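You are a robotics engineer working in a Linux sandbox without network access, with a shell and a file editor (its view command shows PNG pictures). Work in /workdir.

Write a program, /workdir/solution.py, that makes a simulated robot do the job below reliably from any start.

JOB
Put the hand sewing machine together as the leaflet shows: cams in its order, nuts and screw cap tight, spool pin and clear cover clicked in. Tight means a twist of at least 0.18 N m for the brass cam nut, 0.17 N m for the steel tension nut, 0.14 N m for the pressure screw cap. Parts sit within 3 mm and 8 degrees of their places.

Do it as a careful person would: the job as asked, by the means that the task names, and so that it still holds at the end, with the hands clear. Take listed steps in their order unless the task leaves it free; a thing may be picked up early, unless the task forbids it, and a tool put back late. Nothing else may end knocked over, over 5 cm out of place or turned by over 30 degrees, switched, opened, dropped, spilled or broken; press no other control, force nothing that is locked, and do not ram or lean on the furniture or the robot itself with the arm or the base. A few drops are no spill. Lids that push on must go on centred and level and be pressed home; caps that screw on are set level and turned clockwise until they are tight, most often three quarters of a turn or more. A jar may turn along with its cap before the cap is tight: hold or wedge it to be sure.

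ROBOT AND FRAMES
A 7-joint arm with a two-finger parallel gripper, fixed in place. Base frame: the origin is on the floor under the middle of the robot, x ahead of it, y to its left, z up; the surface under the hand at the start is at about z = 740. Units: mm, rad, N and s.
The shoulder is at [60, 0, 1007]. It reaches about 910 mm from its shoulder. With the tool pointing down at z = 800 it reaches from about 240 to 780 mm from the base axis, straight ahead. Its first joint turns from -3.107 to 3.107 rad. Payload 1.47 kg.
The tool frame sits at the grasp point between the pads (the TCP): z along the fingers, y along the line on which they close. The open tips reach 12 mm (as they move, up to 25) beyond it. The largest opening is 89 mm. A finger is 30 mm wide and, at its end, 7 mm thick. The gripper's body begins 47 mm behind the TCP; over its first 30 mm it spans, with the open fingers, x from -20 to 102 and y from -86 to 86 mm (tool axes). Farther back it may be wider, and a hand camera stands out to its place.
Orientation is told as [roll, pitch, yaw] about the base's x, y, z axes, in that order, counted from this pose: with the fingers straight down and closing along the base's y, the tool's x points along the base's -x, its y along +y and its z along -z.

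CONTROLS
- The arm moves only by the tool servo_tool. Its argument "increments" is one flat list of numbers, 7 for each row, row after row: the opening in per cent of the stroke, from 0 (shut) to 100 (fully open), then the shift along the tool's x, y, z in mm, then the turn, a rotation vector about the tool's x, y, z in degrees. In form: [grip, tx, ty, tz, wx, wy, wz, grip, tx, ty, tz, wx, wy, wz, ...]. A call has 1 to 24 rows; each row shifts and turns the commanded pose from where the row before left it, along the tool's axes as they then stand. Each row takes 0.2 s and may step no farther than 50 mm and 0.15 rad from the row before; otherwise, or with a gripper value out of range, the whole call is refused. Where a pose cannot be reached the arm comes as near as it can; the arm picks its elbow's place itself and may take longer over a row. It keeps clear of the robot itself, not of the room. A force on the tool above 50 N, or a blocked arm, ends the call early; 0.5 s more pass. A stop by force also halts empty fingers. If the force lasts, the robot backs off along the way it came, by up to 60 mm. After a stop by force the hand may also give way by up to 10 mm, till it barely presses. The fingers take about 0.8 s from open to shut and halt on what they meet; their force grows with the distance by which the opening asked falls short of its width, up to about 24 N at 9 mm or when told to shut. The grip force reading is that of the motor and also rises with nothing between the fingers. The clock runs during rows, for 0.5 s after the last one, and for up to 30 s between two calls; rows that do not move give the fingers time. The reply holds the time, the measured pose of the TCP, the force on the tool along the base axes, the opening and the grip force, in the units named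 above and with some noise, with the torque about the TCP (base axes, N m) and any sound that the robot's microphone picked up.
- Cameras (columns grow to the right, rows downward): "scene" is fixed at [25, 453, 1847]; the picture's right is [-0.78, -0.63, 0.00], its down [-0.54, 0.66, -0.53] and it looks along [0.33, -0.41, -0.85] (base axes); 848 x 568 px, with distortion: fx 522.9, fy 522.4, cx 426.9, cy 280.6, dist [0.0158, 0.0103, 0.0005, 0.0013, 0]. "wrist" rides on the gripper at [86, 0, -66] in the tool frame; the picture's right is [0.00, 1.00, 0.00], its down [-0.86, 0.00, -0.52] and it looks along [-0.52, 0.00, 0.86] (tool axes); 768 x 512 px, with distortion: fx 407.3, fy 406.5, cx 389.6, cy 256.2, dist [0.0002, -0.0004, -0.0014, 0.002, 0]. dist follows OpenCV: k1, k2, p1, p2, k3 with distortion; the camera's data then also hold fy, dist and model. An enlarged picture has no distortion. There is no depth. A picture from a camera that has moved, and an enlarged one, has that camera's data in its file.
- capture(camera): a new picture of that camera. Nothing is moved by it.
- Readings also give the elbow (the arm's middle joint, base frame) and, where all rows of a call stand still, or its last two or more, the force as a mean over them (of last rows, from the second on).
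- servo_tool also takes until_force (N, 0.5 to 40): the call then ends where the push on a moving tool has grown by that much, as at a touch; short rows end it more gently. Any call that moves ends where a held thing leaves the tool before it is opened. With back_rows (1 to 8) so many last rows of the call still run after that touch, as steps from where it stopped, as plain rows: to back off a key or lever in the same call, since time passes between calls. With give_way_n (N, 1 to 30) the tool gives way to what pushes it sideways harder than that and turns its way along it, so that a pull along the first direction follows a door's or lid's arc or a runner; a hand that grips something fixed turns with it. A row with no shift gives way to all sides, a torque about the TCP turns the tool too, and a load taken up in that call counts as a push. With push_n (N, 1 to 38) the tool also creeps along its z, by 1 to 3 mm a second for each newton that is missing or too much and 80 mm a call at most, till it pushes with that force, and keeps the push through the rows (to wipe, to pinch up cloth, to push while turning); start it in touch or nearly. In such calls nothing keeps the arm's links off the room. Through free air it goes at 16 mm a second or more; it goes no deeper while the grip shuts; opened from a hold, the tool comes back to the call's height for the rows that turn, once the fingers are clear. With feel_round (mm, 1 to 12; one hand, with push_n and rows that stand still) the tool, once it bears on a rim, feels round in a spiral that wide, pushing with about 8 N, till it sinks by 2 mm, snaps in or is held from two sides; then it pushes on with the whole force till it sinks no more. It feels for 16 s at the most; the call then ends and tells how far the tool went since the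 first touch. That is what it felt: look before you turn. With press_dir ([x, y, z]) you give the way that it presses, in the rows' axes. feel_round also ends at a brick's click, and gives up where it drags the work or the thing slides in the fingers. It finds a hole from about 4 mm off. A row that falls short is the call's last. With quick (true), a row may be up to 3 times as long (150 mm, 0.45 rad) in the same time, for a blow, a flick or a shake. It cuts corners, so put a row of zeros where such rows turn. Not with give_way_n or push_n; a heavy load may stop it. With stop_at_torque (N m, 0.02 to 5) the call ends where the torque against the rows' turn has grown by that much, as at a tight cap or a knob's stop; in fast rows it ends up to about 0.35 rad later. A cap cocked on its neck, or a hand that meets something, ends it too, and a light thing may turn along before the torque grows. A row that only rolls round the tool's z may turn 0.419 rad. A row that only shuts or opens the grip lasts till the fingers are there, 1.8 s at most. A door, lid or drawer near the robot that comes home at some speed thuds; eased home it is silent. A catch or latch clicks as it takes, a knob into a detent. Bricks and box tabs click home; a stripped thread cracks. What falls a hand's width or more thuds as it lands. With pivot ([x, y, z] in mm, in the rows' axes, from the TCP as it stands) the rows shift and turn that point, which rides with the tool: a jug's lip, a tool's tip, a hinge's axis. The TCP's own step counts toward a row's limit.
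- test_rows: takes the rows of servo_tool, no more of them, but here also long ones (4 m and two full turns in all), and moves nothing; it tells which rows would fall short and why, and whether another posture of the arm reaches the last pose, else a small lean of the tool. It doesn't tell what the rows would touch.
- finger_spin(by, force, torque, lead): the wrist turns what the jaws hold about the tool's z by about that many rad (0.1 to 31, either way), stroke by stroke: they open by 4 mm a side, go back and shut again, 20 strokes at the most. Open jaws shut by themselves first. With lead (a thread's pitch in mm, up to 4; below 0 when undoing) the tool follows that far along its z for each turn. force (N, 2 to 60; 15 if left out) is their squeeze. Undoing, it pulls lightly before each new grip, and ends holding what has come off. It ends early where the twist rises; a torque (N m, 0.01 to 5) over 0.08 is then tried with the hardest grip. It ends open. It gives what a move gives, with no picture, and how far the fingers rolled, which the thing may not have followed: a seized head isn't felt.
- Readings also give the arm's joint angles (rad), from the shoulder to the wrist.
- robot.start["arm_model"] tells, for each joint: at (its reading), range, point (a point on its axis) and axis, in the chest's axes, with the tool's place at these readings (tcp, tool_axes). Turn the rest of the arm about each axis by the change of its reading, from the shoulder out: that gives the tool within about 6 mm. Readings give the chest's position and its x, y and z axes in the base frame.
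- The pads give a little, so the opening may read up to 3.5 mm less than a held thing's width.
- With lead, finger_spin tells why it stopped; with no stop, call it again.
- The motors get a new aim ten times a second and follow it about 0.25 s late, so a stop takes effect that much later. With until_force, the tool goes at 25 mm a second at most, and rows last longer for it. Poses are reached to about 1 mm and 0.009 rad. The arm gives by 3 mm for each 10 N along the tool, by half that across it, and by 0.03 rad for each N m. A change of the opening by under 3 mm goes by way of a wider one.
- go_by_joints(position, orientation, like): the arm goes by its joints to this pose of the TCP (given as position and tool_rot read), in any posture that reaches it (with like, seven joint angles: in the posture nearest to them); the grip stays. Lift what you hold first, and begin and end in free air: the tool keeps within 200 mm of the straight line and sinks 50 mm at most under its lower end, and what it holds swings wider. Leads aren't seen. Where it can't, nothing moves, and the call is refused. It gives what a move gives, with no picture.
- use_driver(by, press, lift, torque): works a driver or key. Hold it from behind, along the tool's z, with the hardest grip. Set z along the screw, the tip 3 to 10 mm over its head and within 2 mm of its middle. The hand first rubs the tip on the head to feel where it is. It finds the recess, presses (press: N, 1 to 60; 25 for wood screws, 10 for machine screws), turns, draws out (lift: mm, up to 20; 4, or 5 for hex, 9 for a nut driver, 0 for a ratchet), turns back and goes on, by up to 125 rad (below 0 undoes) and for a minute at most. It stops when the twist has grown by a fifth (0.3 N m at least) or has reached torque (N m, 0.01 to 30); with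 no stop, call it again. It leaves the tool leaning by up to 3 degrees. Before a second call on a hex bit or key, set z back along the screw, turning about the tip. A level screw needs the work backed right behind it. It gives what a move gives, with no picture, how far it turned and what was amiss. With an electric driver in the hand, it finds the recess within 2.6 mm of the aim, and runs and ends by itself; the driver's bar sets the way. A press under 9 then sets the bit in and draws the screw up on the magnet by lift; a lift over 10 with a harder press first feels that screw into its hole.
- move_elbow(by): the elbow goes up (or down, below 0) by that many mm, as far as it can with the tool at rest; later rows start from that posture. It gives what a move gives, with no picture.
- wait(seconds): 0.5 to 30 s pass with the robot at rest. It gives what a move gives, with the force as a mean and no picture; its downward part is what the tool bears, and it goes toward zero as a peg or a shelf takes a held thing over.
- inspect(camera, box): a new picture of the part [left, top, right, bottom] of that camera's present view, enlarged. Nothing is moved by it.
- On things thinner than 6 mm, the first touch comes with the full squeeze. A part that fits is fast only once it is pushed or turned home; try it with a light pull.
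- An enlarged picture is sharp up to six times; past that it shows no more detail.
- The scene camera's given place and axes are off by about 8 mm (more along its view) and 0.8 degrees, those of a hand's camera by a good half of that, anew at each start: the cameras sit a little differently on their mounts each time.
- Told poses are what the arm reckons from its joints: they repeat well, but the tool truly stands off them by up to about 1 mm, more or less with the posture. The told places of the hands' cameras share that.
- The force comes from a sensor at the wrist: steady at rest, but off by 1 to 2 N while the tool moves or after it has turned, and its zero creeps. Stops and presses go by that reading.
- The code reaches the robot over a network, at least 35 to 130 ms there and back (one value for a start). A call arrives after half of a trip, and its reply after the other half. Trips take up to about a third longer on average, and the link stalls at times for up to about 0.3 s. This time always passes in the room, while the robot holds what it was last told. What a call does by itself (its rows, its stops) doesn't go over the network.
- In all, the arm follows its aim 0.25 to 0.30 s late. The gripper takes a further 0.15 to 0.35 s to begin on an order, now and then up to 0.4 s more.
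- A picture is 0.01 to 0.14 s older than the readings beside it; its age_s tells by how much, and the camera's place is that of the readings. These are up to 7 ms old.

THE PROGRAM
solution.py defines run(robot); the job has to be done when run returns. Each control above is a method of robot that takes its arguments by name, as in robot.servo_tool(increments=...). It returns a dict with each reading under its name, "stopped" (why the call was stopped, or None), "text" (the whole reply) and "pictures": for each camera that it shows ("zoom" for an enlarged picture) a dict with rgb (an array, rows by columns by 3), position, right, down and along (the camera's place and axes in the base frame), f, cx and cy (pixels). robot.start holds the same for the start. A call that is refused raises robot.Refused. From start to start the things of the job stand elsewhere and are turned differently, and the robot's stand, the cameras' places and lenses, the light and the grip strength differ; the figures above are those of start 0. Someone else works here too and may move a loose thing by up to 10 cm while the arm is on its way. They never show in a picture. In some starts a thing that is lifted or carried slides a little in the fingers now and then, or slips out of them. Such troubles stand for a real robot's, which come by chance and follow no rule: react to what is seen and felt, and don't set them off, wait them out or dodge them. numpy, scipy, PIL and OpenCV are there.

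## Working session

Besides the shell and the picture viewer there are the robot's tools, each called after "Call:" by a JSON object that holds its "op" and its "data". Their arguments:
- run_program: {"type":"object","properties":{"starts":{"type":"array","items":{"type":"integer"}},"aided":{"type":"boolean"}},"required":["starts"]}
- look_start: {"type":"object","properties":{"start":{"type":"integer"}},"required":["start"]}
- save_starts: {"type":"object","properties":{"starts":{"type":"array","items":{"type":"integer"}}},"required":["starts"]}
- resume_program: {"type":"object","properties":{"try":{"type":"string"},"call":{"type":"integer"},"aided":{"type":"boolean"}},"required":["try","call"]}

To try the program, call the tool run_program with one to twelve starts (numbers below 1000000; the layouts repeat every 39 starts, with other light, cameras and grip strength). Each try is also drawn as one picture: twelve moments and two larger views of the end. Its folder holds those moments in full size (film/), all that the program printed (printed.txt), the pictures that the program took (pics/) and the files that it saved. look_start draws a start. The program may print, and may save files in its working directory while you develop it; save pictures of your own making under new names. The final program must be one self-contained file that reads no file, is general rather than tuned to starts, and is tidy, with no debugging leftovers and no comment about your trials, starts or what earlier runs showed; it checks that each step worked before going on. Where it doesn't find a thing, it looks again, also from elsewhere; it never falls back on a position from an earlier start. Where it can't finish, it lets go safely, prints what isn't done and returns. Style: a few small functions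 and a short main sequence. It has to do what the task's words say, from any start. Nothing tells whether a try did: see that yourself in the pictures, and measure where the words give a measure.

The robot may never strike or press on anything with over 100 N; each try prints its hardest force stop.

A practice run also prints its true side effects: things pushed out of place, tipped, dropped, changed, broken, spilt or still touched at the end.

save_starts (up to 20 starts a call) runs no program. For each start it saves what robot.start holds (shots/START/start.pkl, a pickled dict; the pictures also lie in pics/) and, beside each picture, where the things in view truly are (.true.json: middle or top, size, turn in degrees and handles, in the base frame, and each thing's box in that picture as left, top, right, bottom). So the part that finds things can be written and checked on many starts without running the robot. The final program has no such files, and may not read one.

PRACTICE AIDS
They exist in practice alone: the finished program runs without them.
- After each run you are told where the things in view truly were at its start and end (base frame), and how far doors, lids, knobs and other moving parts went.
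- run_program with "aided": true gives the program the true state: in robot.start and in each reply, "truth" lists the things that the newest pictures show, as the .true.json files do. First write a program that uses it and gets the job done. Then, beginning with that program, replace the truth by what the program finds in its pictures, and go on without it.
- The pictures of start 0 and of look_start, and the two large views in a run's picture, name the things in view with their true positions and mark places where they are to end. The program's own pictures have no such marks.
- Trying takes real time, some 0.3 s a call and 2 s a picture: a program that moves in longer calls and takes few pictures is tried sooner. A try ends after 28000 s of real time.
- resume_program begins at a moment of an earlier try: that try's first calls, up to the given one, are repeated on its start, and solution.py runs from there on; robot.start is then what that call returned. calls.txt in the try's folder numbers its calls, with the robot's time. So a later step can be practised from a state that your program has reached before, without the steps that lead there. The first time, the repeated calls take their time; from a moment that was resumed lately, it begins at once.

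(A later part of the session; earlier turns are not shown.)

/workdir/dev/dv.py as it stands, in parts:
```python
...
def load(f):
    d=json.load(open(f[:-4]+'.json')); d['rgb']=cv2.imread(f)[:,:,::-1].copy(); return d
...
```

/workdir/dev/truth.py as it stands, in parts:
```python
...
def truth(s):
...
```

```bash
cd /workdir; cat src/b_machine.py src/c_table.py; cat dev/dv.py dev/truth.py
```

```text
# ---------------------------------------------------------------- the machine
# Its frame: origin on the table under the middle of the bed, x towards the hand wheel, y to the back.

BED = 60.5
PITCH = 13.177
MARKS = grid((np.arange(24) - 11.5) * PITCH, [-66.03, 66.03], BED).reshape(-1, 3)  # the gold diamonds on the bed
STUD, TENSION, PIN_HOLE, SHAFT = -68.4, -8.4, 53.6, 120.6
FINGERS = np.concatenate([line(np.multiply(a, [1, side, 1]), np.multiply(b, [1, side, 1])) for side in (-1, 1) for a, b in (
    ([14.3, 47.7, 11], [14.3, 50.2, 11]), ([9, 44.45, 10.5], [-8, 44.45, 10.5]), ([14.5, 52.5, 7], [14.5, 52.65, -5]))])


def goldness(colours):
    return np.nan_to_num(np.minimum(colours[..., 0], colours[..., 1]) - colours[..., 2])


def peaks(score, floor, spacing):
    """Rows and columns of the local maxima above `floor`, best first."""
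    tops = (score >= cv2.dilate(score, np.ones((spacing, spacing), np.uint8))) & (score > floor)
    rows, columns = np.nonzero(tops)
    order = np.argsort(-score[rows, columns])
    return rows[order], columns[order]


def find_marks(view):
    """The machine's frame as one picture shows it, and how many of the diamonds agree."""
    points = grid(np.arange(0, 860), np.arange(-500, 760), TABLE + BED)
    colours = view.sample(points)
    gold = cv2.GaussianBlur(goldness(colours), (0, 0), 1.8)
    xx, yy, xy = (cv2.Sobel(gold, -1, *order) / 4 for order in ((2, 0), (0, 2), (1, 1)))
    blobs = points[peaks(-(xx + yy) / 2 - np.hypot((xx - yy) / 2, xy), 0.5, 7)][:400, :2]
    grey = np.nan_to_num(colours.mean(-1), nan=255).astype(np.uint8)
    dark = cv2.medianBlur(grey[::2, ::2], 25).T < 0.7 * np.median(view.rgb)
    best = (0, 0.0, np.zeros(2))
    for yaw in np.radians(np.arange(0, 180)):
        votes = (blobs[:, None] - (MARKS @ turn(yaw).T)[:, :2]).reshape(-1, 2)
        count = np.histogram2d(*votes.T, dark.shape, [[0, 860], [-500, 760]])[0]
        count = cv2.blur(count, (3, 3)) * dark
        if count.max() > best[0]:
            best = (count.max(), yaw, np.array(np.unravel_index(count.argmax(), count.shape)) * 2 + [1, -499])
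    _, yaw, middle = best
    yaw += np.pi * (np.sin(azimuth(middle) - yaw) < 0)
    frames = [Frame(np.r_[middle, TABLE] + turn(yaw) @ [k * PITCH, 0, 0], turn(yaw)) for k in range(-4, 5)]
    counts = [len(measure_marks(view, frame)[0]) for frame in frames]
    return frames[int(np.argmax(counts))], max(counts)


def measure_marks(view, machine):
    """Those diamonds that show near their expected places, and their exact pixels."""
    patch = grid(np.linspace(-PITCH / 2, PITCH / 2, 27), np.linspace(-5, 5, 21), 0)
    marks, pixels = [], []
    for mark in MARKS:
        middle = mark
        for _ in range(3):
            gold = goldness(view.sample(machine.out(middle + patch)))
            gold -= (gold[:, :4].mean(1) + gold[:, -4:].mean(1))[:, None] / 2
            weight = np.maximum(gold - gold.max() / 3, 0)[..., None] + 1e-9
            middle = middle + (weight * patch).sum((0, 1)) / weight.sum()
        spread = np.sqrt((weight * patch ** 2).sum((0, 1)) / weight.sum())[:2]
        if gold.max() > 14 and np.linalg.norm(middle - mark) < 3.5 and 0.6 < spread.min() < spread.max() < 2.2:
            marks.append(mark)
            pixels.append(view.pixel(machine.out(middle)))
    return np.array(marks).reshape(-1, 3), np.array(pixels).reshape(-1, 2)


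def calibrate(views, mount, machine):
    """The camera's true mount and the machine's exact frame, fitted to the open fingers and the diamonds."""
    def unpack(x):
        fitted = mount.nudged(x[:3], x[3:6])
        for view in views:
            view.eye = view.tool.chain(fitted)
        return fitted, Frame(x[6:9], turn(x[9]))

    def misses(x):
        frame = unpack(x)[1]
        errors = [(view.pixel(frame.out(marks)) - pixels).ravel() / 0.5 for view, marks, pixels in seen]
        errors += [misfit(view, view.tool.out(FINGERS), found) / 0.2 for view, found in zip(views, traced)]
        return np.r_[np.arcsinh(np.concatenate(errors)), x[:3] / 2, x[3:6] / 0.004, (x[8] - TABLE) * 3]

    x = np.r_[np.zeros(6), machine.origin, machine.yaw]
    seen = [(view, *measure_marks(view, find_marks(view)[0])) for view in views[:3]]
    for reach in (0, 4, 2, 1):
        traced = [view.trace(view.tool.out(FINGERS), reach) for view in views if reach]
        x = least_squares(misses, x, x_scale='jac', ftol=1e-4).x
        fitted, machine = unpack(x)
        seen = [(view, *measure_marks(view, machine)) for view in views]
    return fitted, machine, np.median(np.abs(misses(x)))


# ---------------------------------------------------------------- the table and its trays

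BENCH = (-488, 620, -229, 330)      # the table top in the machine's frame
TRAY = (90.0, 164.0)                # half a tray's width and length
TRAY_FLOOR, TRAY_RIM = 9.0, 14.5
MACHINE = [(-181, 181, -96, 96, BED), (-93, -44, -25, 25, 226), (-44, 156, -35, 35, 226), (156, 182, -63, 63, 253),
           (182, 200, -68, 16, 205), (200, 250, -63, -53, 146)]


def mosaic(views, points):
    """The median colour that the views show at each point; NaN where none shows it."""
    layers = np.sort([view.sample(points) for view in views], 0)
    count = np.isfinite(layers).sum(0, keepdims=True)
    return (np.take_along_axis(layers, (count - 1) // 2, 0)[0] + np.take_along_axis(layers, count // 2, 0)[0]) / 2


def tint(colours):
    """Logarithms of red over green, blue over green, and green."""
    red, green, blue = np.moveaxis(np.log(np.asarray(colours) + 4.0), -1, 0)
    return np.stack([red - green, blue - green, green], -1)


def find_trays(views, machine, white):
    """The frames of the two wooden trays, one at each end of the machine."""
    trays = []
    for xs in (np.arange(-500, -150, 2), np.arange(150, 620, 2)):
        points = grid(xs, np.arange(-260, 200, 2), TRAY_RIM)
        colour = tint(mosaic(views, machine.out(points))) - white
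        wood = np.nan_to_num(np.clip((colour[..., 0] - colour[..., 1] - 0.45) * 5, -1, 1))
        patch, best = grid(np.arange(-130, 131, 2), np.arange(-200, 201, 2), 0), (-np.inf,)
        for yaw in np.radians(np.arange(-25, 26)):
            beyond = (np.abs(patch @ turn(yaw))[..., :2] - TRAY).max(-1)
            score = fftconvolve(wood, np.clip(-beyond, -1, 1) * (np.abs(beyond) < 10), 'same')
            best = max(best, (score.max(), yaw, score.argmax()))
        trays.append(Frame(machine.out(points.reshape(-1, 3)[best[2]] * [1, 1, 0]), machine.axes @ turn(best[1])))
    return trays
import sys,pickle,time,glob,json,os
sys.path.insert(0,'/workdir/dev')
import numpy as np, cv2
np.set_printoptions(suppress=True,precision=2,linewidth=170)
def load(f):
    d=json.load(open(f[:-4]+'.json')); d['rgb']=cv2.imread(f)[:,:,::-1].copy(); return d
def sheet(ims,cols,out):
    h=max(i.shape[0] for i in ims); w=max(i.shape[1] for i in ims); rows=(len(ims)+cols-1)//cols
    M=np.zeros((rows*h,cols*w,3),np.uint8)
    for k,i in enumerate(ims): M[k//cols*h:k//cols*h+i.shape[0],k%cols*w:k%cols*w+i.shape[1]]=i
    cv2.imwrite(out,M[:,:,::-1],[1,88])
def u8(x): return np.ascontiguousarray(np.clip(np.nan_to_num(x),0,255).astype(np.uint8))
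def label(im,t,at=(2,12),col=(255,255,0),s=0.4):
    cv2.putText(im,t,at,0,s,(0,0,0),3,cv2.LINE_AA); cv2.putText(im,t,at,0,s,col,1,cv2.LINE_AA); return im
def dots(im,q,col=(0,255,0),r=10):
    for p in np.reshape(q,(-1,2)): cv2.circle(im,(int(p[0]*16),int(p[1]*16)),r,col,-1,cv2.LINE_AA,4)
    return im
def source(*names): return ''.join(open(f).read() for f in sorted(glob.glob('/workdir/src/*.py')) if not names or os.path.basename(f)[0] in names)
def mount0(G): return G['Frame'](np.array([86,0,-66.4]),G['Rotation'].from_matrix(np.array([[0,1,0],[-.856,0,-.517],[-.517,0,.856]]).T).as_matrix())
def views(d,mount=None,G=None):
    m=json.load(open(d+'/truth.json'))['meta']; fs=sorted(glob.glob(d+'/pics/*_wrist.png'))[1:]
    return [G['View'](load(f),G['Frame'](np.array(k[0]),np.array(k[1])),mount or mount0(G)) for f,k in zip(fs,m)]
def surveys(G):
    for d,(m,M) in pickle.load(open('/workdir/dev/cal1.pkl','rb')).items():
        yield d,views('/workdir/'+d,G['Frame'](*m),G),G['Frame'](*M),json.load(open('/workdir/'+d+'/truth.json'))['truth']
import json,glob,pickle,numpy as np
def truth(s):
    out={}
    for f in sorted(glob.glob(f'/workdir/shots/{s%39}/pics/*.true.json')):
        d=json.load(open(f)); 
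        for t in (d if isinstance(d,list) else d.get('things',d)):
            k=t['name']
            if k=='tension disc' and k in out and np.hypot(*(np.array(out[k]['centre'][:2])-t['centre'][:2]))>5: k+=' 2'
            out.setdefault(k,t)
    return out
```

```bash
cd /workdir; cat dev/col1.py; echo ------; cat dev/col2.py; echo -----; cat dev/t19.py
```

```text
import json, time
np.set_printoptions(suppress=True, precision=2)
class Rec:
    def __init__(s,r): s.r=r; s.start=r.start; s.truth={}; s.note(r.start)
    def note(s,r):
        for t in r.get('truth',[]):
            k=t['name']
            if k=='tension disc' and k in s.truth and np.hypot(*(np.array(s.truth[k]['centre'][:2])-t['centre'][:2]))>5: k+=' 2'
            s.truth[k]=t
        return r
    def __getattr__(s,n): return lambda **k: s.note(getattr(s.r,n)(**k))
def run(robot):
    t0=time.time(); rec=Rec(robot); arm=Arm(rec); meta=[]
    def log(tag):
        meta.append([arm.tool.origin.tolist(),arm.tool.axes.tolist(),arm.reply['joint angles'],arm.reply['elbow'],arm.reply['time_s'],arm.reply['stopped'],(arm.tool.origin-arm.point).round(1).tolist()])
    arm.move([*arm.point[:2],max(arm.point[2],TRAVEL+50)])
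    side=float(np.clip(azimuth(arm.point),0,0.7))
    M,n=find_marks(arm.look_from(np.r_[SHOULDER[:2],1340]+turn(side)@[400,0,0],side,-0.6)); log('o')
    h=M.yaw+np.pi/2
    M,n=find_marks(arm.look_from(M.out(0,0,480),h,-0.65)); log('top')
    for u,v,dh,lean in [(-100,0,1.2,-0.55),(-370,-20,None,-0.45),(-150,-100,None,-0.1),(-200,180,None,-0.55),(120,180,None,-0.55),(80,0,-1.2,-0.55),(150,-100,None,-0.1),(420,-40,None,-0.4)]:
        eye=M.out(u,v,490); arm.look_from(eye,azimuth(eye) if dh is None else h+dh,lean); log('sur')
    V=arm.look_from(M.out(452,20,520),h,-0.9); log('leaf'); arm.look([139,10,639,343])
    json.dump(dict(truth=rec.truth,meta=meta),open('truth.json','w')); print(len(rec.truth),n,int(t0%10000),int(time.time()%10000))
------

import json, time
np.set_printoptions(suppress=True, precision=2)
class Rec:
    def __init__(s,r): s.r=r; s.start=r.start; s.truth={}; s.note(r.start)
    def note(s,r):
        for t in r.get('truth',[]):
            k=t['name']
            if k=='tension disc' and k in s.truth and np.hypot(*(np.array(s.truth[k]['centre'][:2])-t['centre'][:2]))>5: k+=' 2'
            s.truth[k]=t
        return r
    def __getattr__(s,n): return lambda **k: s.note(getattr(s.r,n)(**k))
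def run(robot):
    t0=time.time(); rec=Rec(robot); arm=Arm(rec); meta=[]
    def log(tag):
        meta.append([arm.tool.origin.tolist(),arm.tool.axes.tolist(),arm.reply['joint angles'],arm.reply['elbow'],arm.reply['time_s'],arm.reply['stopped'],(arm.tool.origin-arm.point).round(1).tolist()])
    arm.move([*arm.point[:2],max(arm.point[2],TRAVEL+50)])
    side=float(np.clip(azimuth(arm.point),0,0.7))
    M,n=find_marks(arm.look_from(np.r_[SHOULDER[:2],1340]+turn(side)@[400,0,0],side,-0.6)); log('o')
    h=M.yaw+np.pi/2
    M,n=find_marks(arm.look_from(M.out(0,0,480),h,-0.65)); log('top')
    for u,v,dh,lean in [(-100,0,1.2,-0.55),(-370,-20,None,-0.45),(-150,-100,None,-0.1),(-200,180,None,-0.55),(120,180,None,-0.55),(80,0,-1.2,-0.55),(150,-100,None,-0.1),(420,-40,None,-0.4)]:
        eye=M.out(u,v,490); arm.look_from(eye,azimuth(eye) if dh is None else h+dh,lean); log('sur')
    V=arm.look_from(M.out(452,20,520),h,-0.9); log('leaf'); arm.look([139,10,639,343])
    for u,z in ((120.3,277),(-68.7,237)):
        for dh in (-1.57,0,1.57):
            arm.swing(M.out(u,0,380),h+dh,0); arm.move(M.out(u,0,z+35)); arm.take(arm.robot.wait(seconds=0.5)); V=arm.look(); log('near')
            q=V.pixel(M.out(u,0,z-5)); arm.look([q[0]-96,q[1]-64,q[0]+96,q[1]+64]); arm.move(M.out(u,0,380))
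    json.dump(dict(truth=rec.truth,meta=meta),open('truth.json','w')); print(len(rec.truth),n,int(t0%10000),int(time.time()%10000))
-----
from dv import *
exec(source('a','b','c'))
ims=[]; S={}; TR={}
FB=[np.array(list(product((-16,16),(s*43,s*(54+k)),(z0,z1)))) for s in(-1,1) for k,z0,z1 in((0,-10,13),(14,-35,-8))]+[np.array(list(product((-25,22),(-60,60),(-47,-50))))]
for d,V,M,T in surveys(globals()):
    t0=time.time()
    for v in V:
        for b in MACHINE: v.hide(box(M,*b).corners())
        for b in FB: v.hide(v.tool.out(b))
    V=V[:11]
    white=np.nanmedian(tint(mosaic(V,M.out(grid(np.arange(-220,220,5),np.r_[-220:-130:5,130:300:5],0)))),axis=(0,1))
    trays=find_trays(V,M,white); TR[d]=([tuple(t) for t in trays],white); print(d,white,[(M.into(t.origin)[:2].round(),round(np.degrees(wrap(t.yaw-M.yaw)))) for t in trays],round(time.time()-t0,1))
    for n,t in T.items():
        if 'machine' in n: continue
        r=min(t['size'][:2])/2; a=np.linspace(0,6.28,24); top=t['foot_top_z'][1]
        if 'plate' in n: top-=12
        if 'cover' in n and 'plate' not in n: top-=61
        if 'pin' in n: top=764; r=15
        if 'handle' in n: top=765
        rr=np.array([.8,.85,.9] if 'case' in n else [.55,.65,.75])*r
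        P=np.stack([t['centre'][0]+rr[:,None]*np.cos(a),t['centre'][1]+rr[:,None]*np.sin(a),top+0*rr[:,None]*a],-1)
        S.setdefault(n.replace(' 2',''),[]).append(np.nanmean(tint(mosaic(V,P)),axis=(0,1))-white)
    if len(ims)<4 and d[-1] in '67':
        P=M.out(grid(np.arange(-540,640),np.arange(340,-290,-1),14)); im=u8(mosaic(V,P))
        for t in trays: q=M.into(t.out(oblong(*TRAY,0)[:,0])); dots(im,np.c_[q[:,0]+540,340-q[:,1]],(0,0,255),20)
        ims.append(label(cv2.resize(im,None,fx=.8,fy=.8,interpolation=cv2.INTER_AREA),d))
pickle.dump(TR,open('dev/trays.pkl','wb'))
for n,s in S.items(): print('%-22s'%n,len(s),np.median(s,0),np.std(s,0),np.min(s,0),np.max(s,0))
sheet(ims+[u8(V[2].colours),u8(V[9].colours)],2,'v/a.jpg')
```

View /workdir/start0/pics/000_scene.png

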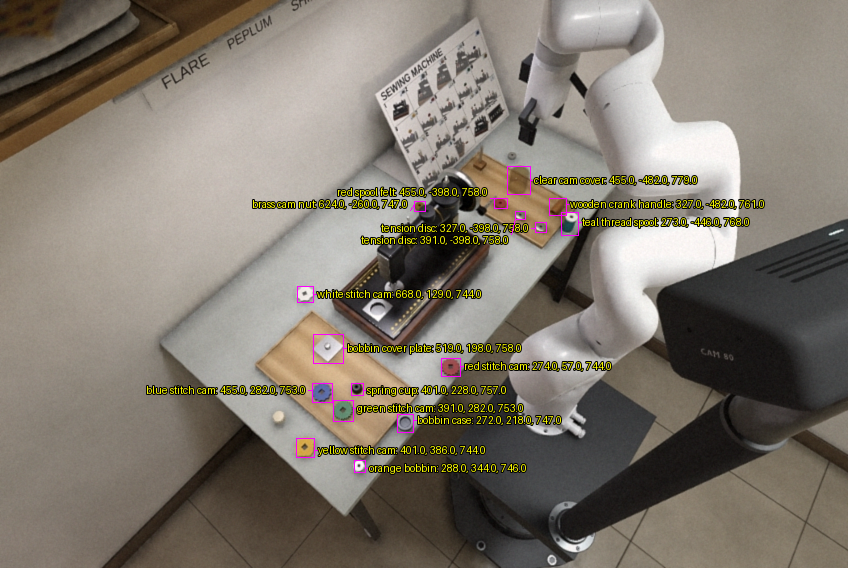

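View /workdir/v/a.jpg

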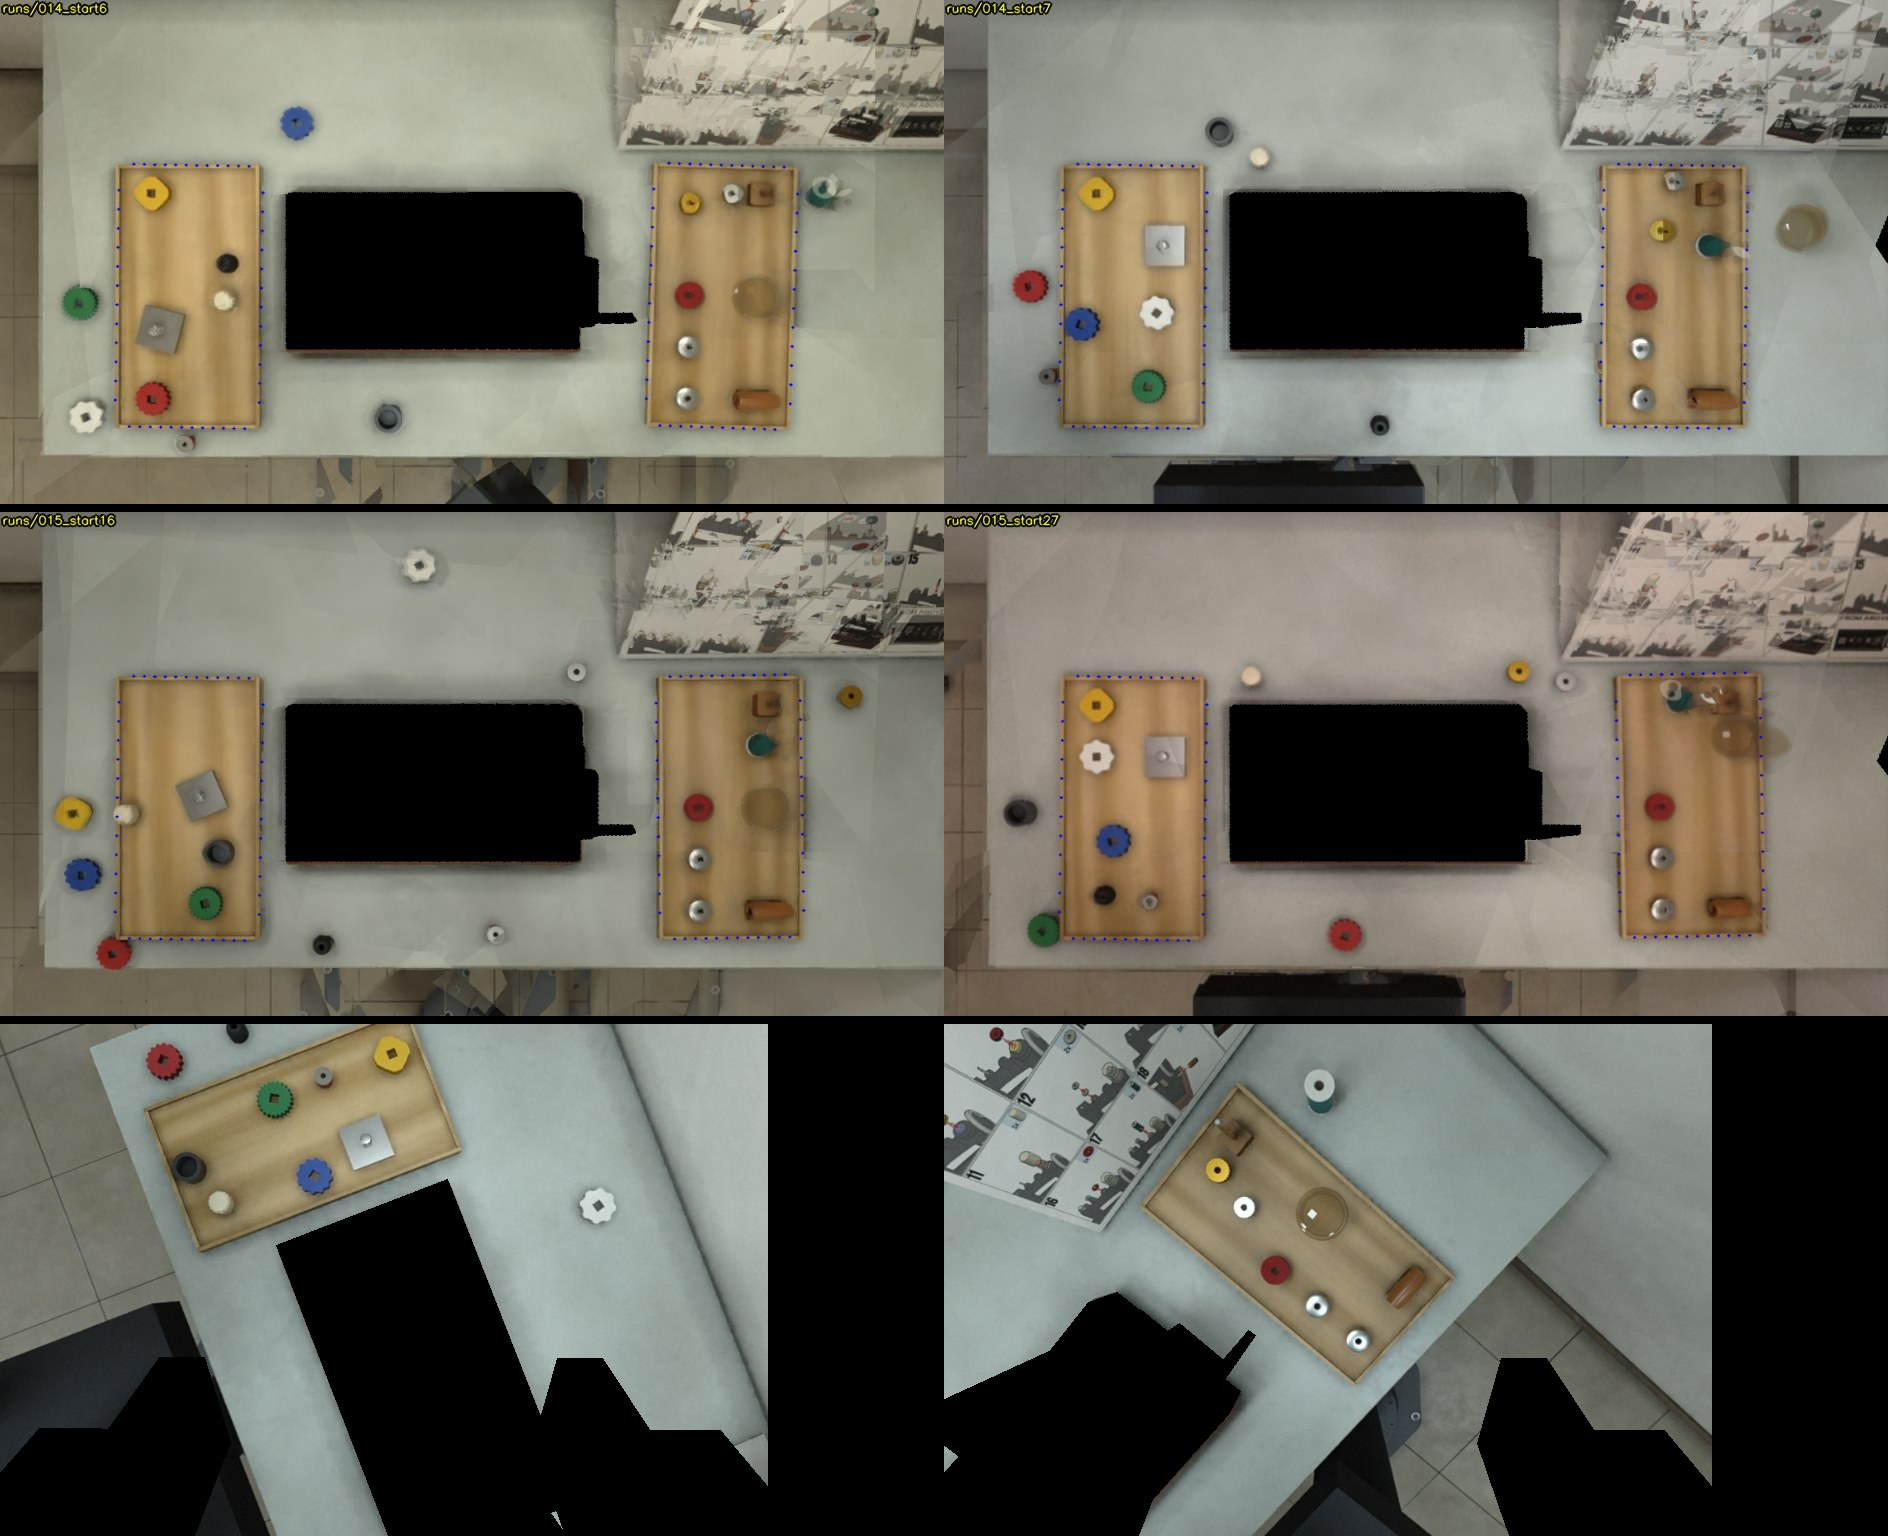

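```bash
cd /workdir; cat dev/lib1.py; echo ------; cat dev/exp3.py; echo; ls runs/006_start0/pics runs/007_start0/pics | head -100; python3 -c "
import json
T=json.load(open('runs/014_start0/truth.json'))['truth']
for k,t in T.items(): print(k,{a:b for a,b in t.items() if a not in('name','box')})
"
```

```text
import numpy as np, cv2
from scipy.spatial.transform import Rotation as Rot
np.set_printoptions(suppress=True, precision=2)
def rz(a):
    return Rot.from_euler('z', a).as_matrix()

def orient(heading, lean=0.0):
    return rz(heading) @ Rot.from_euler('y', lean).as_matrix() @ np.diag([1.0, -1.0, -1.0])

class Arm:
    def __init__(self, robot):
        self.robot = robot
        self.take(robot.start)
        self.grip = 0.0 if self.last['grip_force'] > 10 else min(self.last['gripper_width'] / 0.888, 100.0)
        self.h = np.arctan2(self.pos[1], self.pos[0] - 60) - self.last['joint angles'][6]
        self.sync()
    def sync(self):
        self.p, self.R = self.pos.copy(), self.rot.copy()
        h = np.arctan2(self.R[0, 1], -self.R[1, 1])
        self.h = h + 2 * np.pi * np.round((self.h - h) / (2 * np.pi))
        self.lean = float(np.arcsin(-self.R[2, 0]))
    def take(self, r):
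        self.last = r
        self.pos = np.array(r['position'], float)
        self.rot = Rot.from_euler('xyz', r['tool_rot']).as_matrix() @ np.diag([-1.0, 1.0, -1.0])
        return r
    def move(self, p=None, h=None, lean=None, grip=None, step=45.0, hold=0, **kw):
        p = self.p if p is None else np.array(p, float)
        h = self.h if h is None else h; lean = self.lean if lean is None else lean
        if grip is not None: self.grip = grip
        n = max(1, int(np.ceil(max(np.linalg.norm(p - self.p) / step, np.hypot(h - self.h, lean - self.lean) / 0.135))))
        rows = []; q, S = self.p, self.R
        for t in np.arange(1, n + 1) / n:
            q2 = self.p + t * (p - self.p); S2 = orient(self.h + t * (h - self.h), self.lean + t * (lean - self.lean))
            rows.append([self.grip, *(S.T @ (q2 - q)), *np.degrees(Rot.from_matrix(S.T @ S2).as_rotvec())])
            q, S = q2, S2
        rows += [[self.grip, 0, 0, 0, 0, 0, 0]] * hold
        for i in range(0, len(rows), 24):
            r = self.take(self.robot.servo_tool(increments=[float(x) for row in rows[i:i+24] for x in row], **kw))
            if r['stopped']: break
        if r['stopped'] and "row's line" in r['stopped'] and 'give_way_n' not in kw:
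            d = (p - self.p) / np.linalg.norm(p - self.p); self.p = self.p + d * ((self.pos - self.p) @ d); self.R = S
        elif r['stopped'] or np.linalg.norm(self.pos - p) > 4 or 'push_n' in kw or 'give_way_n' in kw:
            self.sync()
        else:
            self.p, self.R, self.h, self.lean = p, S, h, lean
        return r
    def settle(self, p, tol=0.3, tries=4):
        for i in range(tries):
            e = p - self.pos; w = Rot.from_matrix(self.rot.T @ orient(self.h, self.lean)).as_rotvec()
            if np.linalg.norm(e[:2]) < tol and abs(e[2]) < 1: break
            k = 1.0 if i == 0 else 0.7
            w = w * (np.abs(w) > 0.004)
            self.take(self.robot.servo_tool(increments=[self.grip, *map(float, self.R.T @ e * k), *map(float, np.degrees(w * k))] + [self.grip, 0, 0, 0, 0, 0, 0]))
        self.p = np.array(p, float)
        return i
------
import time, collections
class Timed:
    def __init__(s,r): s.r=r; s.start=r.start; s.T=collections.defaultdict(lambda:[0,0.,0.]); s.t=0; s.truth={}
    def __getattr__(s,n):
        def f(**k):
            t=time.time(); r=getattr(s.r,n)(**k); key=n+('_c' if len(k)>1 and n=='servo_tool' else '')
            e=s.T[key]; e[0]+=1; e[1]+=time.time()-t
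            if 'time_s' in r: e[2]+=r['time_s']-s.t; s.t=r['time_s']
            for th in r.get('truth',[]): s.truth[th['name']]=th
            return r
        return f
def roll(a,ang,per,**kw):
    n=int(np.ceil(abs(ang)/per)); r=a.take(a.robot.servo_tool(increments=[a.grip,0,0,0,0,0,float(np.degrees(ang/n))]*n,**kw))
    a.h-=ang
    if r['stopped']: a.h=np.arctan2(a.pos[1],a.pos[0]-60)-r['joint angles'][6]; a.sync()
    else: a.R=orient(a.h,0)
    return r
def screw(a,w):
    tot=0
    for i in range(12):
        j=a.last['joint angles'][6]
        r=roll(a,2.6-j,0.3,stop_at_torque=0.06); tot+=r['joint angles'][6]-j; brief(a,f'  roll {tot:.2f}')
        if r['stopped']: break
        a.move(grip=pct(w+6)); roll(a,-5.2,0.41); a.move(a.p-[0,0,0.8*(i>0)]); a.move(grip=0)
    for i in range(14):
        j=a.last['joint angles'][6]
        r=roll(a,0.04,0.04); tot+=r['joint angles'][6]-j; print(f'   {tot:.3f}',r['wrist_torque'][2],r.get('heard',''),end=';')
        if abs(r['wrist_torque'][2])>0.4: break
    print()
def at(a,name,xy):
    t=a.robot.truth.get(name)
    return xy if t is None or np.hypot(*(np.array(t['centre'][:2])-xy))<3 else t['centre'][:2]
def run(robot):
    a = Arm(Timed(robot)); t0=time.time()
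    a.settle=lambda p,tol=0.3: Arm.settle(a,p,0.6,2)
    print('pin'); pick(a,(583,-481.8),749,8,50,-0.75,-0.3,tall=25)
    a.robot.capture(camera='wrist')
    over(a,W(53.3,0,207),0,-0.3,24); lower(a,-1,3); a.robot.inspect(camera='wrist',box=[234,130,534,450]); feel(a,20); release(a)
    print('felt'); pick(a,(455.2,-397.7),756,33,-2,0)
    over(a,W(53.3,0,225),1.571,0,78); lower(a,-1,6,4); release(a)
    print('spool'); pick(a,(273.2,-445.8),740,30,30,-1.57,tall=20)
    over(a,W(53.3,0,230),1.571,0,73); lower(a,-1,6,4); release(a)
    print('cap'); pick(a,(485,378),740,24.5,10,0.7,tall=5)
    over(a,W(-68.7,0,225),0,0,17); lower(a,-1,3); feel(a)
    for i in range(4):
        r=a.take(a.robot.finger_spin(by=25,force=20,torque=0.25,lead=1)); brief(a,' spin')
        if r['stopped']: break
    a.h=np.arctan2(a.pos[1],a.pos[0]-60)-r['joint angles'][6]; a.sync(); print(r['joint angles'])
    a.move(grip=0,hold=1); brief(a,' shut'); tot=0
    for i in range(25):
        j=a.last['joint angles'][6]
        r=roll(a,0.05,0.05); tot+=r['joint angles'][6]-j; print(f'   {tot:.3f}',r['wrist_torque'][2],r['gripper_width'],'crack' in r['text'],end=';')
    print(); release(a)
    a.move([a.p[0],a.p[1],1150]); a.robot.inspect(camera='scene', box=[310,160,550,350])
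    print({k:np.round(v,1).tolist() for k,v in a.robot.T.items()},time.time()-t0)

runs/006_start0/pics:
000_scene.json
000_scene.png
000_wrist.json
000_wrist.png
002_zoom.json
002_zoom.png
005_zoom.json
005_zoom.png
007_zoom.json
007_zoom.png
010_zoom.json
010_zoom.png
012_zoom.json
012_zoom.png
015_zoom.json
015_zoom.png
017_zoom.json
017_zoom.png
020_zoom.json
020_zoom.png
022_zoom.json
022_zoom.png
025_zoom.json
025_zoom.png
027_zoom.json
027_zoom.png
030_zoom.json
030_zoom.png
032_zoom.json
032_zoom.png
035_zoom.json
035_zoom.png
037_zoom.json
037_zoom.png
040_zoom.json
040_zoom.png
044_zoom.json
044_zoom.png
047_zoom.json
047_zoom.png
049_zoom.json
049_zoom.png
052_zoom.json
052_zoom.png
054_zoom.json
054_zoom.png
057_zoom.json
057_zoom.png
059_zoom.json
059_zoom.png
062_zoom.json
062_zoom.png
064_zoom.json
064_zoom.png
067_zoom.json
067_zoom.png
069_zoom.json
069_zoom.png
072_zoom.json
072_zoom.png
074_zoom.json
074_zoom.png
077_zoom.json
077_zoom.png
079_zoom.json
079_zoom.png
082_zoom.json
082_zoom.png
084_zoom.json
084_zoom.png
087_zoom.json
087_zoom.png
089_zoom.json
089_zoom.png
092_zoom.json
092_zoom.png
098_wrist.json
098_wrist.png
104_wrist.json
104_wrist.png
110_wrist.json
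110_wrist.png
116_wrist.json
116_wrist.png
122_wrist.json
122_wrist.png
128_wrist.json
128_wrist.png
134_wrist.json
134_wrist.png
140_zoom.json
140_zoom.png

runs/007_start0/pics:
000_scene.json
000_scene.png
000_wrist.json
000_wrist.png
024_wrist.json
bobbin case {'centre': [272.0, 218.0, 747.0], 'size': [34.0, 34.0, 15.0], 'yaw': 106.0, 'tilt': 0, 'foot_top_z': [740.0, 755.0]}
orange bobbin {'centre': [288.0, 344.0, 746.0], 'size': [21.0, 20.0, 12.0], 'yaw': 146.0, 'tilt': 0, 'foot_top_z': [740.0, 751.0]}
bobbin cover plate {'centre': [519.0, 198.0, 758.0], 'size': [50.0, 50.0, 18.0], 'yaw': -90.0, 'tilt': 0, 'foot_top_z': [749.0, 767.0]}
blue stitch cam {'centre': [455.0, 282.0, 753.0], 'size': [41.0, 41.0, 8.0], 'yaw': -90.0, 'tilt': 0, 'foot_top_z': [749.0, 757.0]}
yellow stitch cam {'centre': [401.0, 386.0, 744.0], 'size': [41.0, 41.0, 8.0], 'yaw': 176.0, 'tilt': 0, 'foot_top_z': [740.0, 748.0]}
red stitch cam {'centre': [274.0, 57.0, 744.0], 'size': [41.0, 41.0, 8.0], 'yaw': 40.0, 'tilt': 0, 'foot_top_z': [740.0, 748.0]}
white stitch cam {'centre': [668.0, 129.0, 744.0], 'size': [41.0, 41.0, 8.0], 'yaw': -24.0, 'tilt': 0, 'foot_top_z': [740.0, 748.0]}
green stitch cam {'centre': [391.0, 282.0, 753.0], 'size': [41.0, 41.0, 8.0], 'yaw': -90.0, 'tilt': 0, 'foot_top_z': [749.0, 757.0]}
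tension disc {'centre': [327.0, -398.0, 758.0], 'size': [28.0, 27.0, 5.0], 'yaw': -90.0, 'tilt': 0, 'foot_top_z': [756.0, 761.0]}
tension disc 2 {'centre': [391.0, -398.0, 758.0], 'size': [28.0, 27.0, 5.0], 'yaw': -90.0, 'tilt': 0, 'foot_top_z': [756.0, 761.0]}
spring cup {'centre': [401.0, 228.0, 757.0], 'size': [24.0, 23.0, 16.0], 'yaw': -7.0, 'tilt': 0, 'foot_top_z': [749.0, 765.0]}
red spool felt {'centre': [455.0, -398.0, 758.0], 'size': [33.0, 31.0, 5.0], 'yaw': -90.0, 'tilt': 0, 'foot_top_z': [756.0, 761.0]}
teal thread spool {'centre': [273.0, -446.0, 768.0], 'size': [30.0, 29.0, 56.0], 'yaw': 131.0, 'tilt': 0, 'foot_top_z': [740.0, 796.0]}
wooden crank handle {'centre': [327.0, -482.0, 761.0], 'size': [23.0, 22.0, 50.0], 'yaw': 91.0, 'tilt': 90, 'foot_top_z': [749.0, 772.0]}
brass cam nut {'centre': [624.0, -260.0, 747.0], 'size': [28.0, 27.0, 13.0], 'yaw': 11.0, 'tilt': 0, 'foot_top_z': [740.0, 753.0]}
clear cam cover {'centre': [455.0, -482.0, 779.0], 'size': [54.0, 53.0, 61.0], 'yaw': -90.0, 'tilt': 0, 'foot_top_z': [749.0, 810.0]}
```

```bash
cd /workdir; python3 dev/mont.py v/a.jpg 8 0.32 0 $(ls runs/006_start0/pics/*_zoom.png | head -37); cat dev/mont.py; cat dev/exp2.py | head -80; cat runs/014_start0/calls.txt | head -12; python3 - <<'E'
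import glob,json
for f in sorted(glob.glob('/workdir/shots/*/pics/*.true.json'))[:0]: print(f)
import sys; sys.path.insert(0,'dev')
from truth import truth
S=set()
for s in range(39): S|=set(truth(s))
print(S)
for s in range(39):
    T=truth(s)
    for k in T:
        if 'pin' in k or 'steel' in k or 'cap' in k: print(s,k,T[k]['centre'],T[k]['size'],T[k]['foot_top_z']); 
    if s>6: break
E
```

```text
import sys, cv2, numpy as np
# usage: mont.py out cols scale rot files...
out, cols, sc, rot = sys.argv[1], int(sys.argv[2]), float(sys.argv[3]), int(sys.argv[4])
ims=[]
for f in sys.argv[5:]:
    im=cv2.imread(f)
    if rot: im=im[::-1,::-1].copy()
    im=cv2.resize(im,None,fx=sc,fy=sc,interpolation=cv2.INTER_AREA if sc<1 else cv2.INTER_CUBIC)
    t='/'.join(f.split('/')[-3:]).replace('pics/','').replace('.png','').replace('.jpg','')
    cv2.putText(im,t[-34:],(4,14),0,0.45,(0,0,0),3); cv2.putText(im,t[-34:],(4,14),0,0.45,(0,255,255),1)
    ims.append(im)
h=max(i.shape[0] for i in ims); w=max(i.shape[1] for i in ims)
rows=(len(ims)+cols-1)//cols
M=np.zeros((rows*h,cols*w,3),np.uint8)
for k,i in enumerate(ims): M[k//cols*h:k//cols*h+i.shape[0],k%cols*w:k%cols*w+i.shape[1]]=i
cv2.imwrite(out,M,[1,90])
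import time, collections
class Timed:
    def __init__(s,r): s.r=r; s.start=r.start; s.T=collections.defaultdict(lambda:[0,0.,0.]); s.t=0; s.truth={}
    def __getattr__(s,n):
        def f(**k):
            t=time.time(); r=getattr(s.r,n)(**k); key=n+('_c' if len(k)>1 and n=='servo_tool' else '')
            e=s.T[key]; e[0]+=1; e[1]+=time.time()-t
            if 'time_s' in r: e[2]+=r['time_s']-s.t; s.t=r['time_s']
            for th in r.get('truth',[]): s.truth[th['name']]=th
            return r
        return f
def roll(a,ang,per,**kw):
    n=int(np.ceil(abs(ang)/per)); r=a.take(a.robot.servo_tool(increments=[a.grip,0,0,0,0,0,float(np.degrees(ang/n))]*n,**kw))
    a.h-=ang
    if r['stopped']: a.h=np.arctan2(a.pos[1],a.pos[0]-60)-r['joint angles'][6]; a.sync()
    else: a.R=orient(a.h,0)
    return r
def screw(a,w):
    tot=0
    for i in range(12):
        j=a.last['joint angles'][6]
        r=roll(a,2.6-j,0.3,stop_at_torque=0.06); tot+=r['joint angles'][6]-j; brief(a,f'  roll {tot:.2f}')
        if r['stopped']: break
        a.move(grip=pct(w+6)); roll(a,-5.2,0.41); a.move(a.p-[0,0,0.8*(i>0)]); a.move(grip=0)
    for i in range(14):
        j=a.last['joint angles'][6]
        r=roll(a,0.04,0.04); tot+=r['joint angles'][6]-j; print(f'   {tot:.3f}',r['wrist_torque'][2],r.get('heard',''),end=';')
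        if abs(r['wrist_torque'][2])>0.4: break
    print()
def at(a,name,xy):
    t=a.robot.truth.get(name)
    return xy if t is None or np.hypot(*(np.array(t['centre'][:2])-xy))<3 else t['centre'][:2]
def run(robot):
    a = Arm(Timed(robot)); t0=time.time()
    a.settle=lambda p,tol=0.3: Arm.settle(a,p,0.6,2)
    print('cover'); pick(a,at(a,'clear cam cover',(455,-481.6)),749,54,38,-1.57,tall=25)
    over(a,W(120.3,0,224),-1.571,0,58); lower(a,5,5,5); lower(a,-2,3,1); feel(a,25); release(a)
    for k,xy in enumerate([(327,-398),(391,-398)]):
        print('disc'); pick(a,xy,756,28,-2,0)
        over(a,W(-8.7,0,225+4.5*k),-1.571,0,42-4.5*k); lower(a,-1,6,3); release(a)
    print('cup'); pick(a,at(a,'spring cup',(401,228)),749,23.5,3,1.57,tall=5)
    over(a,W(-8.7,0,234),1.571,0,33); lower(a,-1,6,3); release(a)
    print('snut'); pick(a,at(a,'steel tension nut',(535,-575)),740,24.5,3,-0.88)
    over(a,W(-8.7,0,250),1.571,0,17); lower(a,-1,3); feel(a); screw(a,24.5); release(a)
    print('cap'); pick(a,at(a,'pressure screw cap',(485,378)),740,24.5,10,0.7,tall=5)
    over(a,W(-68.7,0,225),1.571,0,17); lower(a,-1,3); feel(a); screw(a,24.5); release(a)
    print('pin'); pick(a,(583,-481.8),749,8,55,-1.571,tall=20)
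    over(a,W(53.3,0,207),1.571,0,24); lower(a,-1,3); feel(a,20); release(a)
    print('felt'); pick(a,(455.2,-397.7),756,33,-2,0)
    over(a,W(53.3,0,225),1.571,0,70); lower(a,-1,6,4); release(a)
    print('spool'); pick(a,at(a,'teal thread spool',(273.2,-445.8)),740,30,30,-1.57,tall=20)
    over(a,W(53.3,0,230),1.571,0,65); lower(a,-1,6,4); release(a)
    print('handle'); pick(a,(327,-482),761,22,-5,-1.571,tall=5)
    a.goal=W(223,-58,140.7)-orient(-1.571)@a.off
    a.move(a.goal+[0,-58,220]); a.move(a.goal+[0,-58,0]); a.settle(a.goal+[0,-58,0]); brief(a,' over')
    a.robot.inspect(camera='wrist',box=[234,250,534,450]); a.robot.capture(camera='wrist')
    a.move(a.goal+[0,3,0],step=3,until_force=8); brief(a,' slide'); release(a)
    a.move([a.p[0],a.p[1],1150]); a.robot.inspect(camera='scene', box=[310,160,550,350])
    print({k:np.round(v,1).tolist() for k,v in a.robot.T.items()},time.time()-t0)
1 0.8 s servo_tool
2 4.5 s go_by_joints
3 4.6 s capture
4 6.7 s go_by_joints
5 6.8 s capture
6 9.8 s go_by_joints
7 10.0 s capture
8 12.5 s go_by_joints
9 12.6 s capture
10 14.3 s go_by_joints
11 14.4 s capture
12 16.3 s go_by_joints
{'spring cup', 'pressure screw cap', 'clear cam cover', 'red spool felt', 'yellow stitch cam', 'tension disc', 'red stitch cam', 'orange bobbin', 'wooden crank handle', 'green stitch cam', 'white stitch cam', 'tension disc 2', 'brass cam nut', 'bobbin cover plate', 'bobbin case', 'steel tension nut', 'blue stitch cam', 'teal thread spool'}
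4 steel tension nut [610.0, -197.0, 755.0] [25.0, 24.0, 13.0] [749.0, 762.0]
```

View /workdir/v/a.jpg

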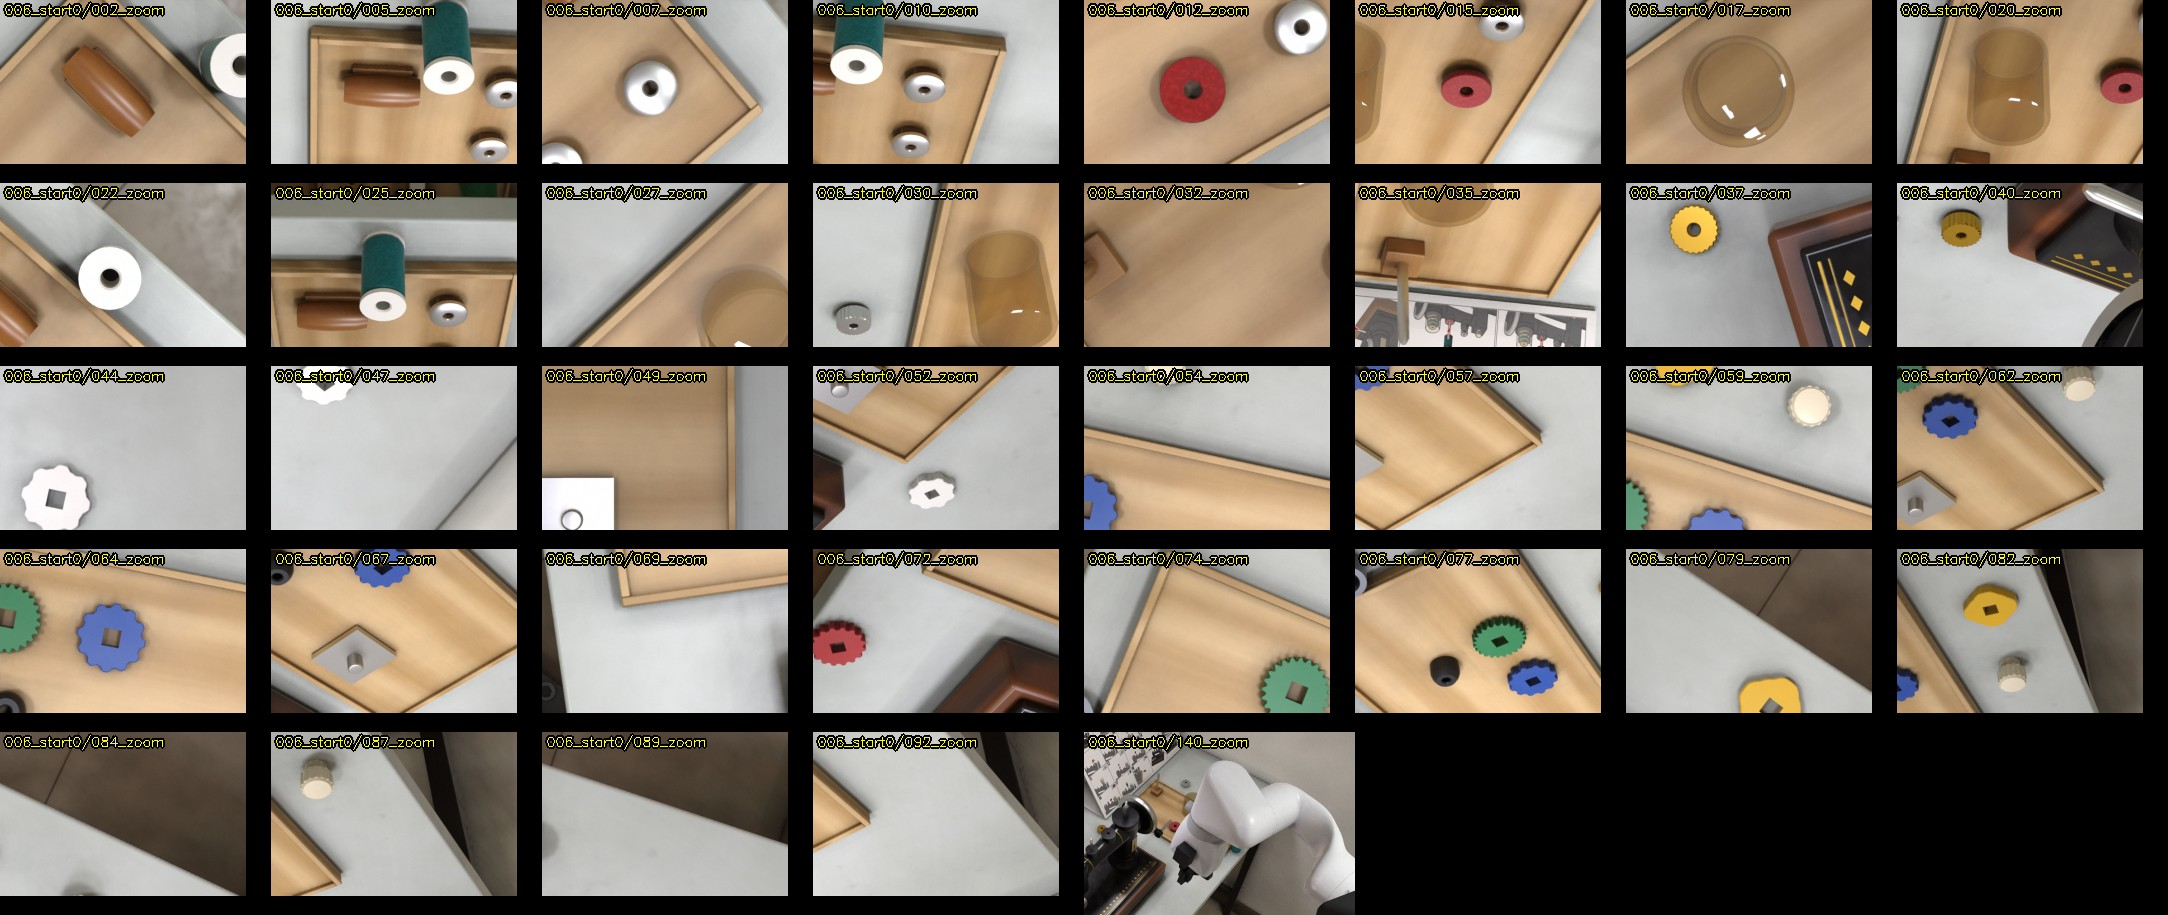

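```bash
cd /workdir; ls runs/007_start0/pics/*zoom.png | wc -l; python3 dev/mont.py v/a.jpg 7 0.36 0 $(ls runs/007_start0/pics/*_zoom.png | head -42)
```

```text
24
```

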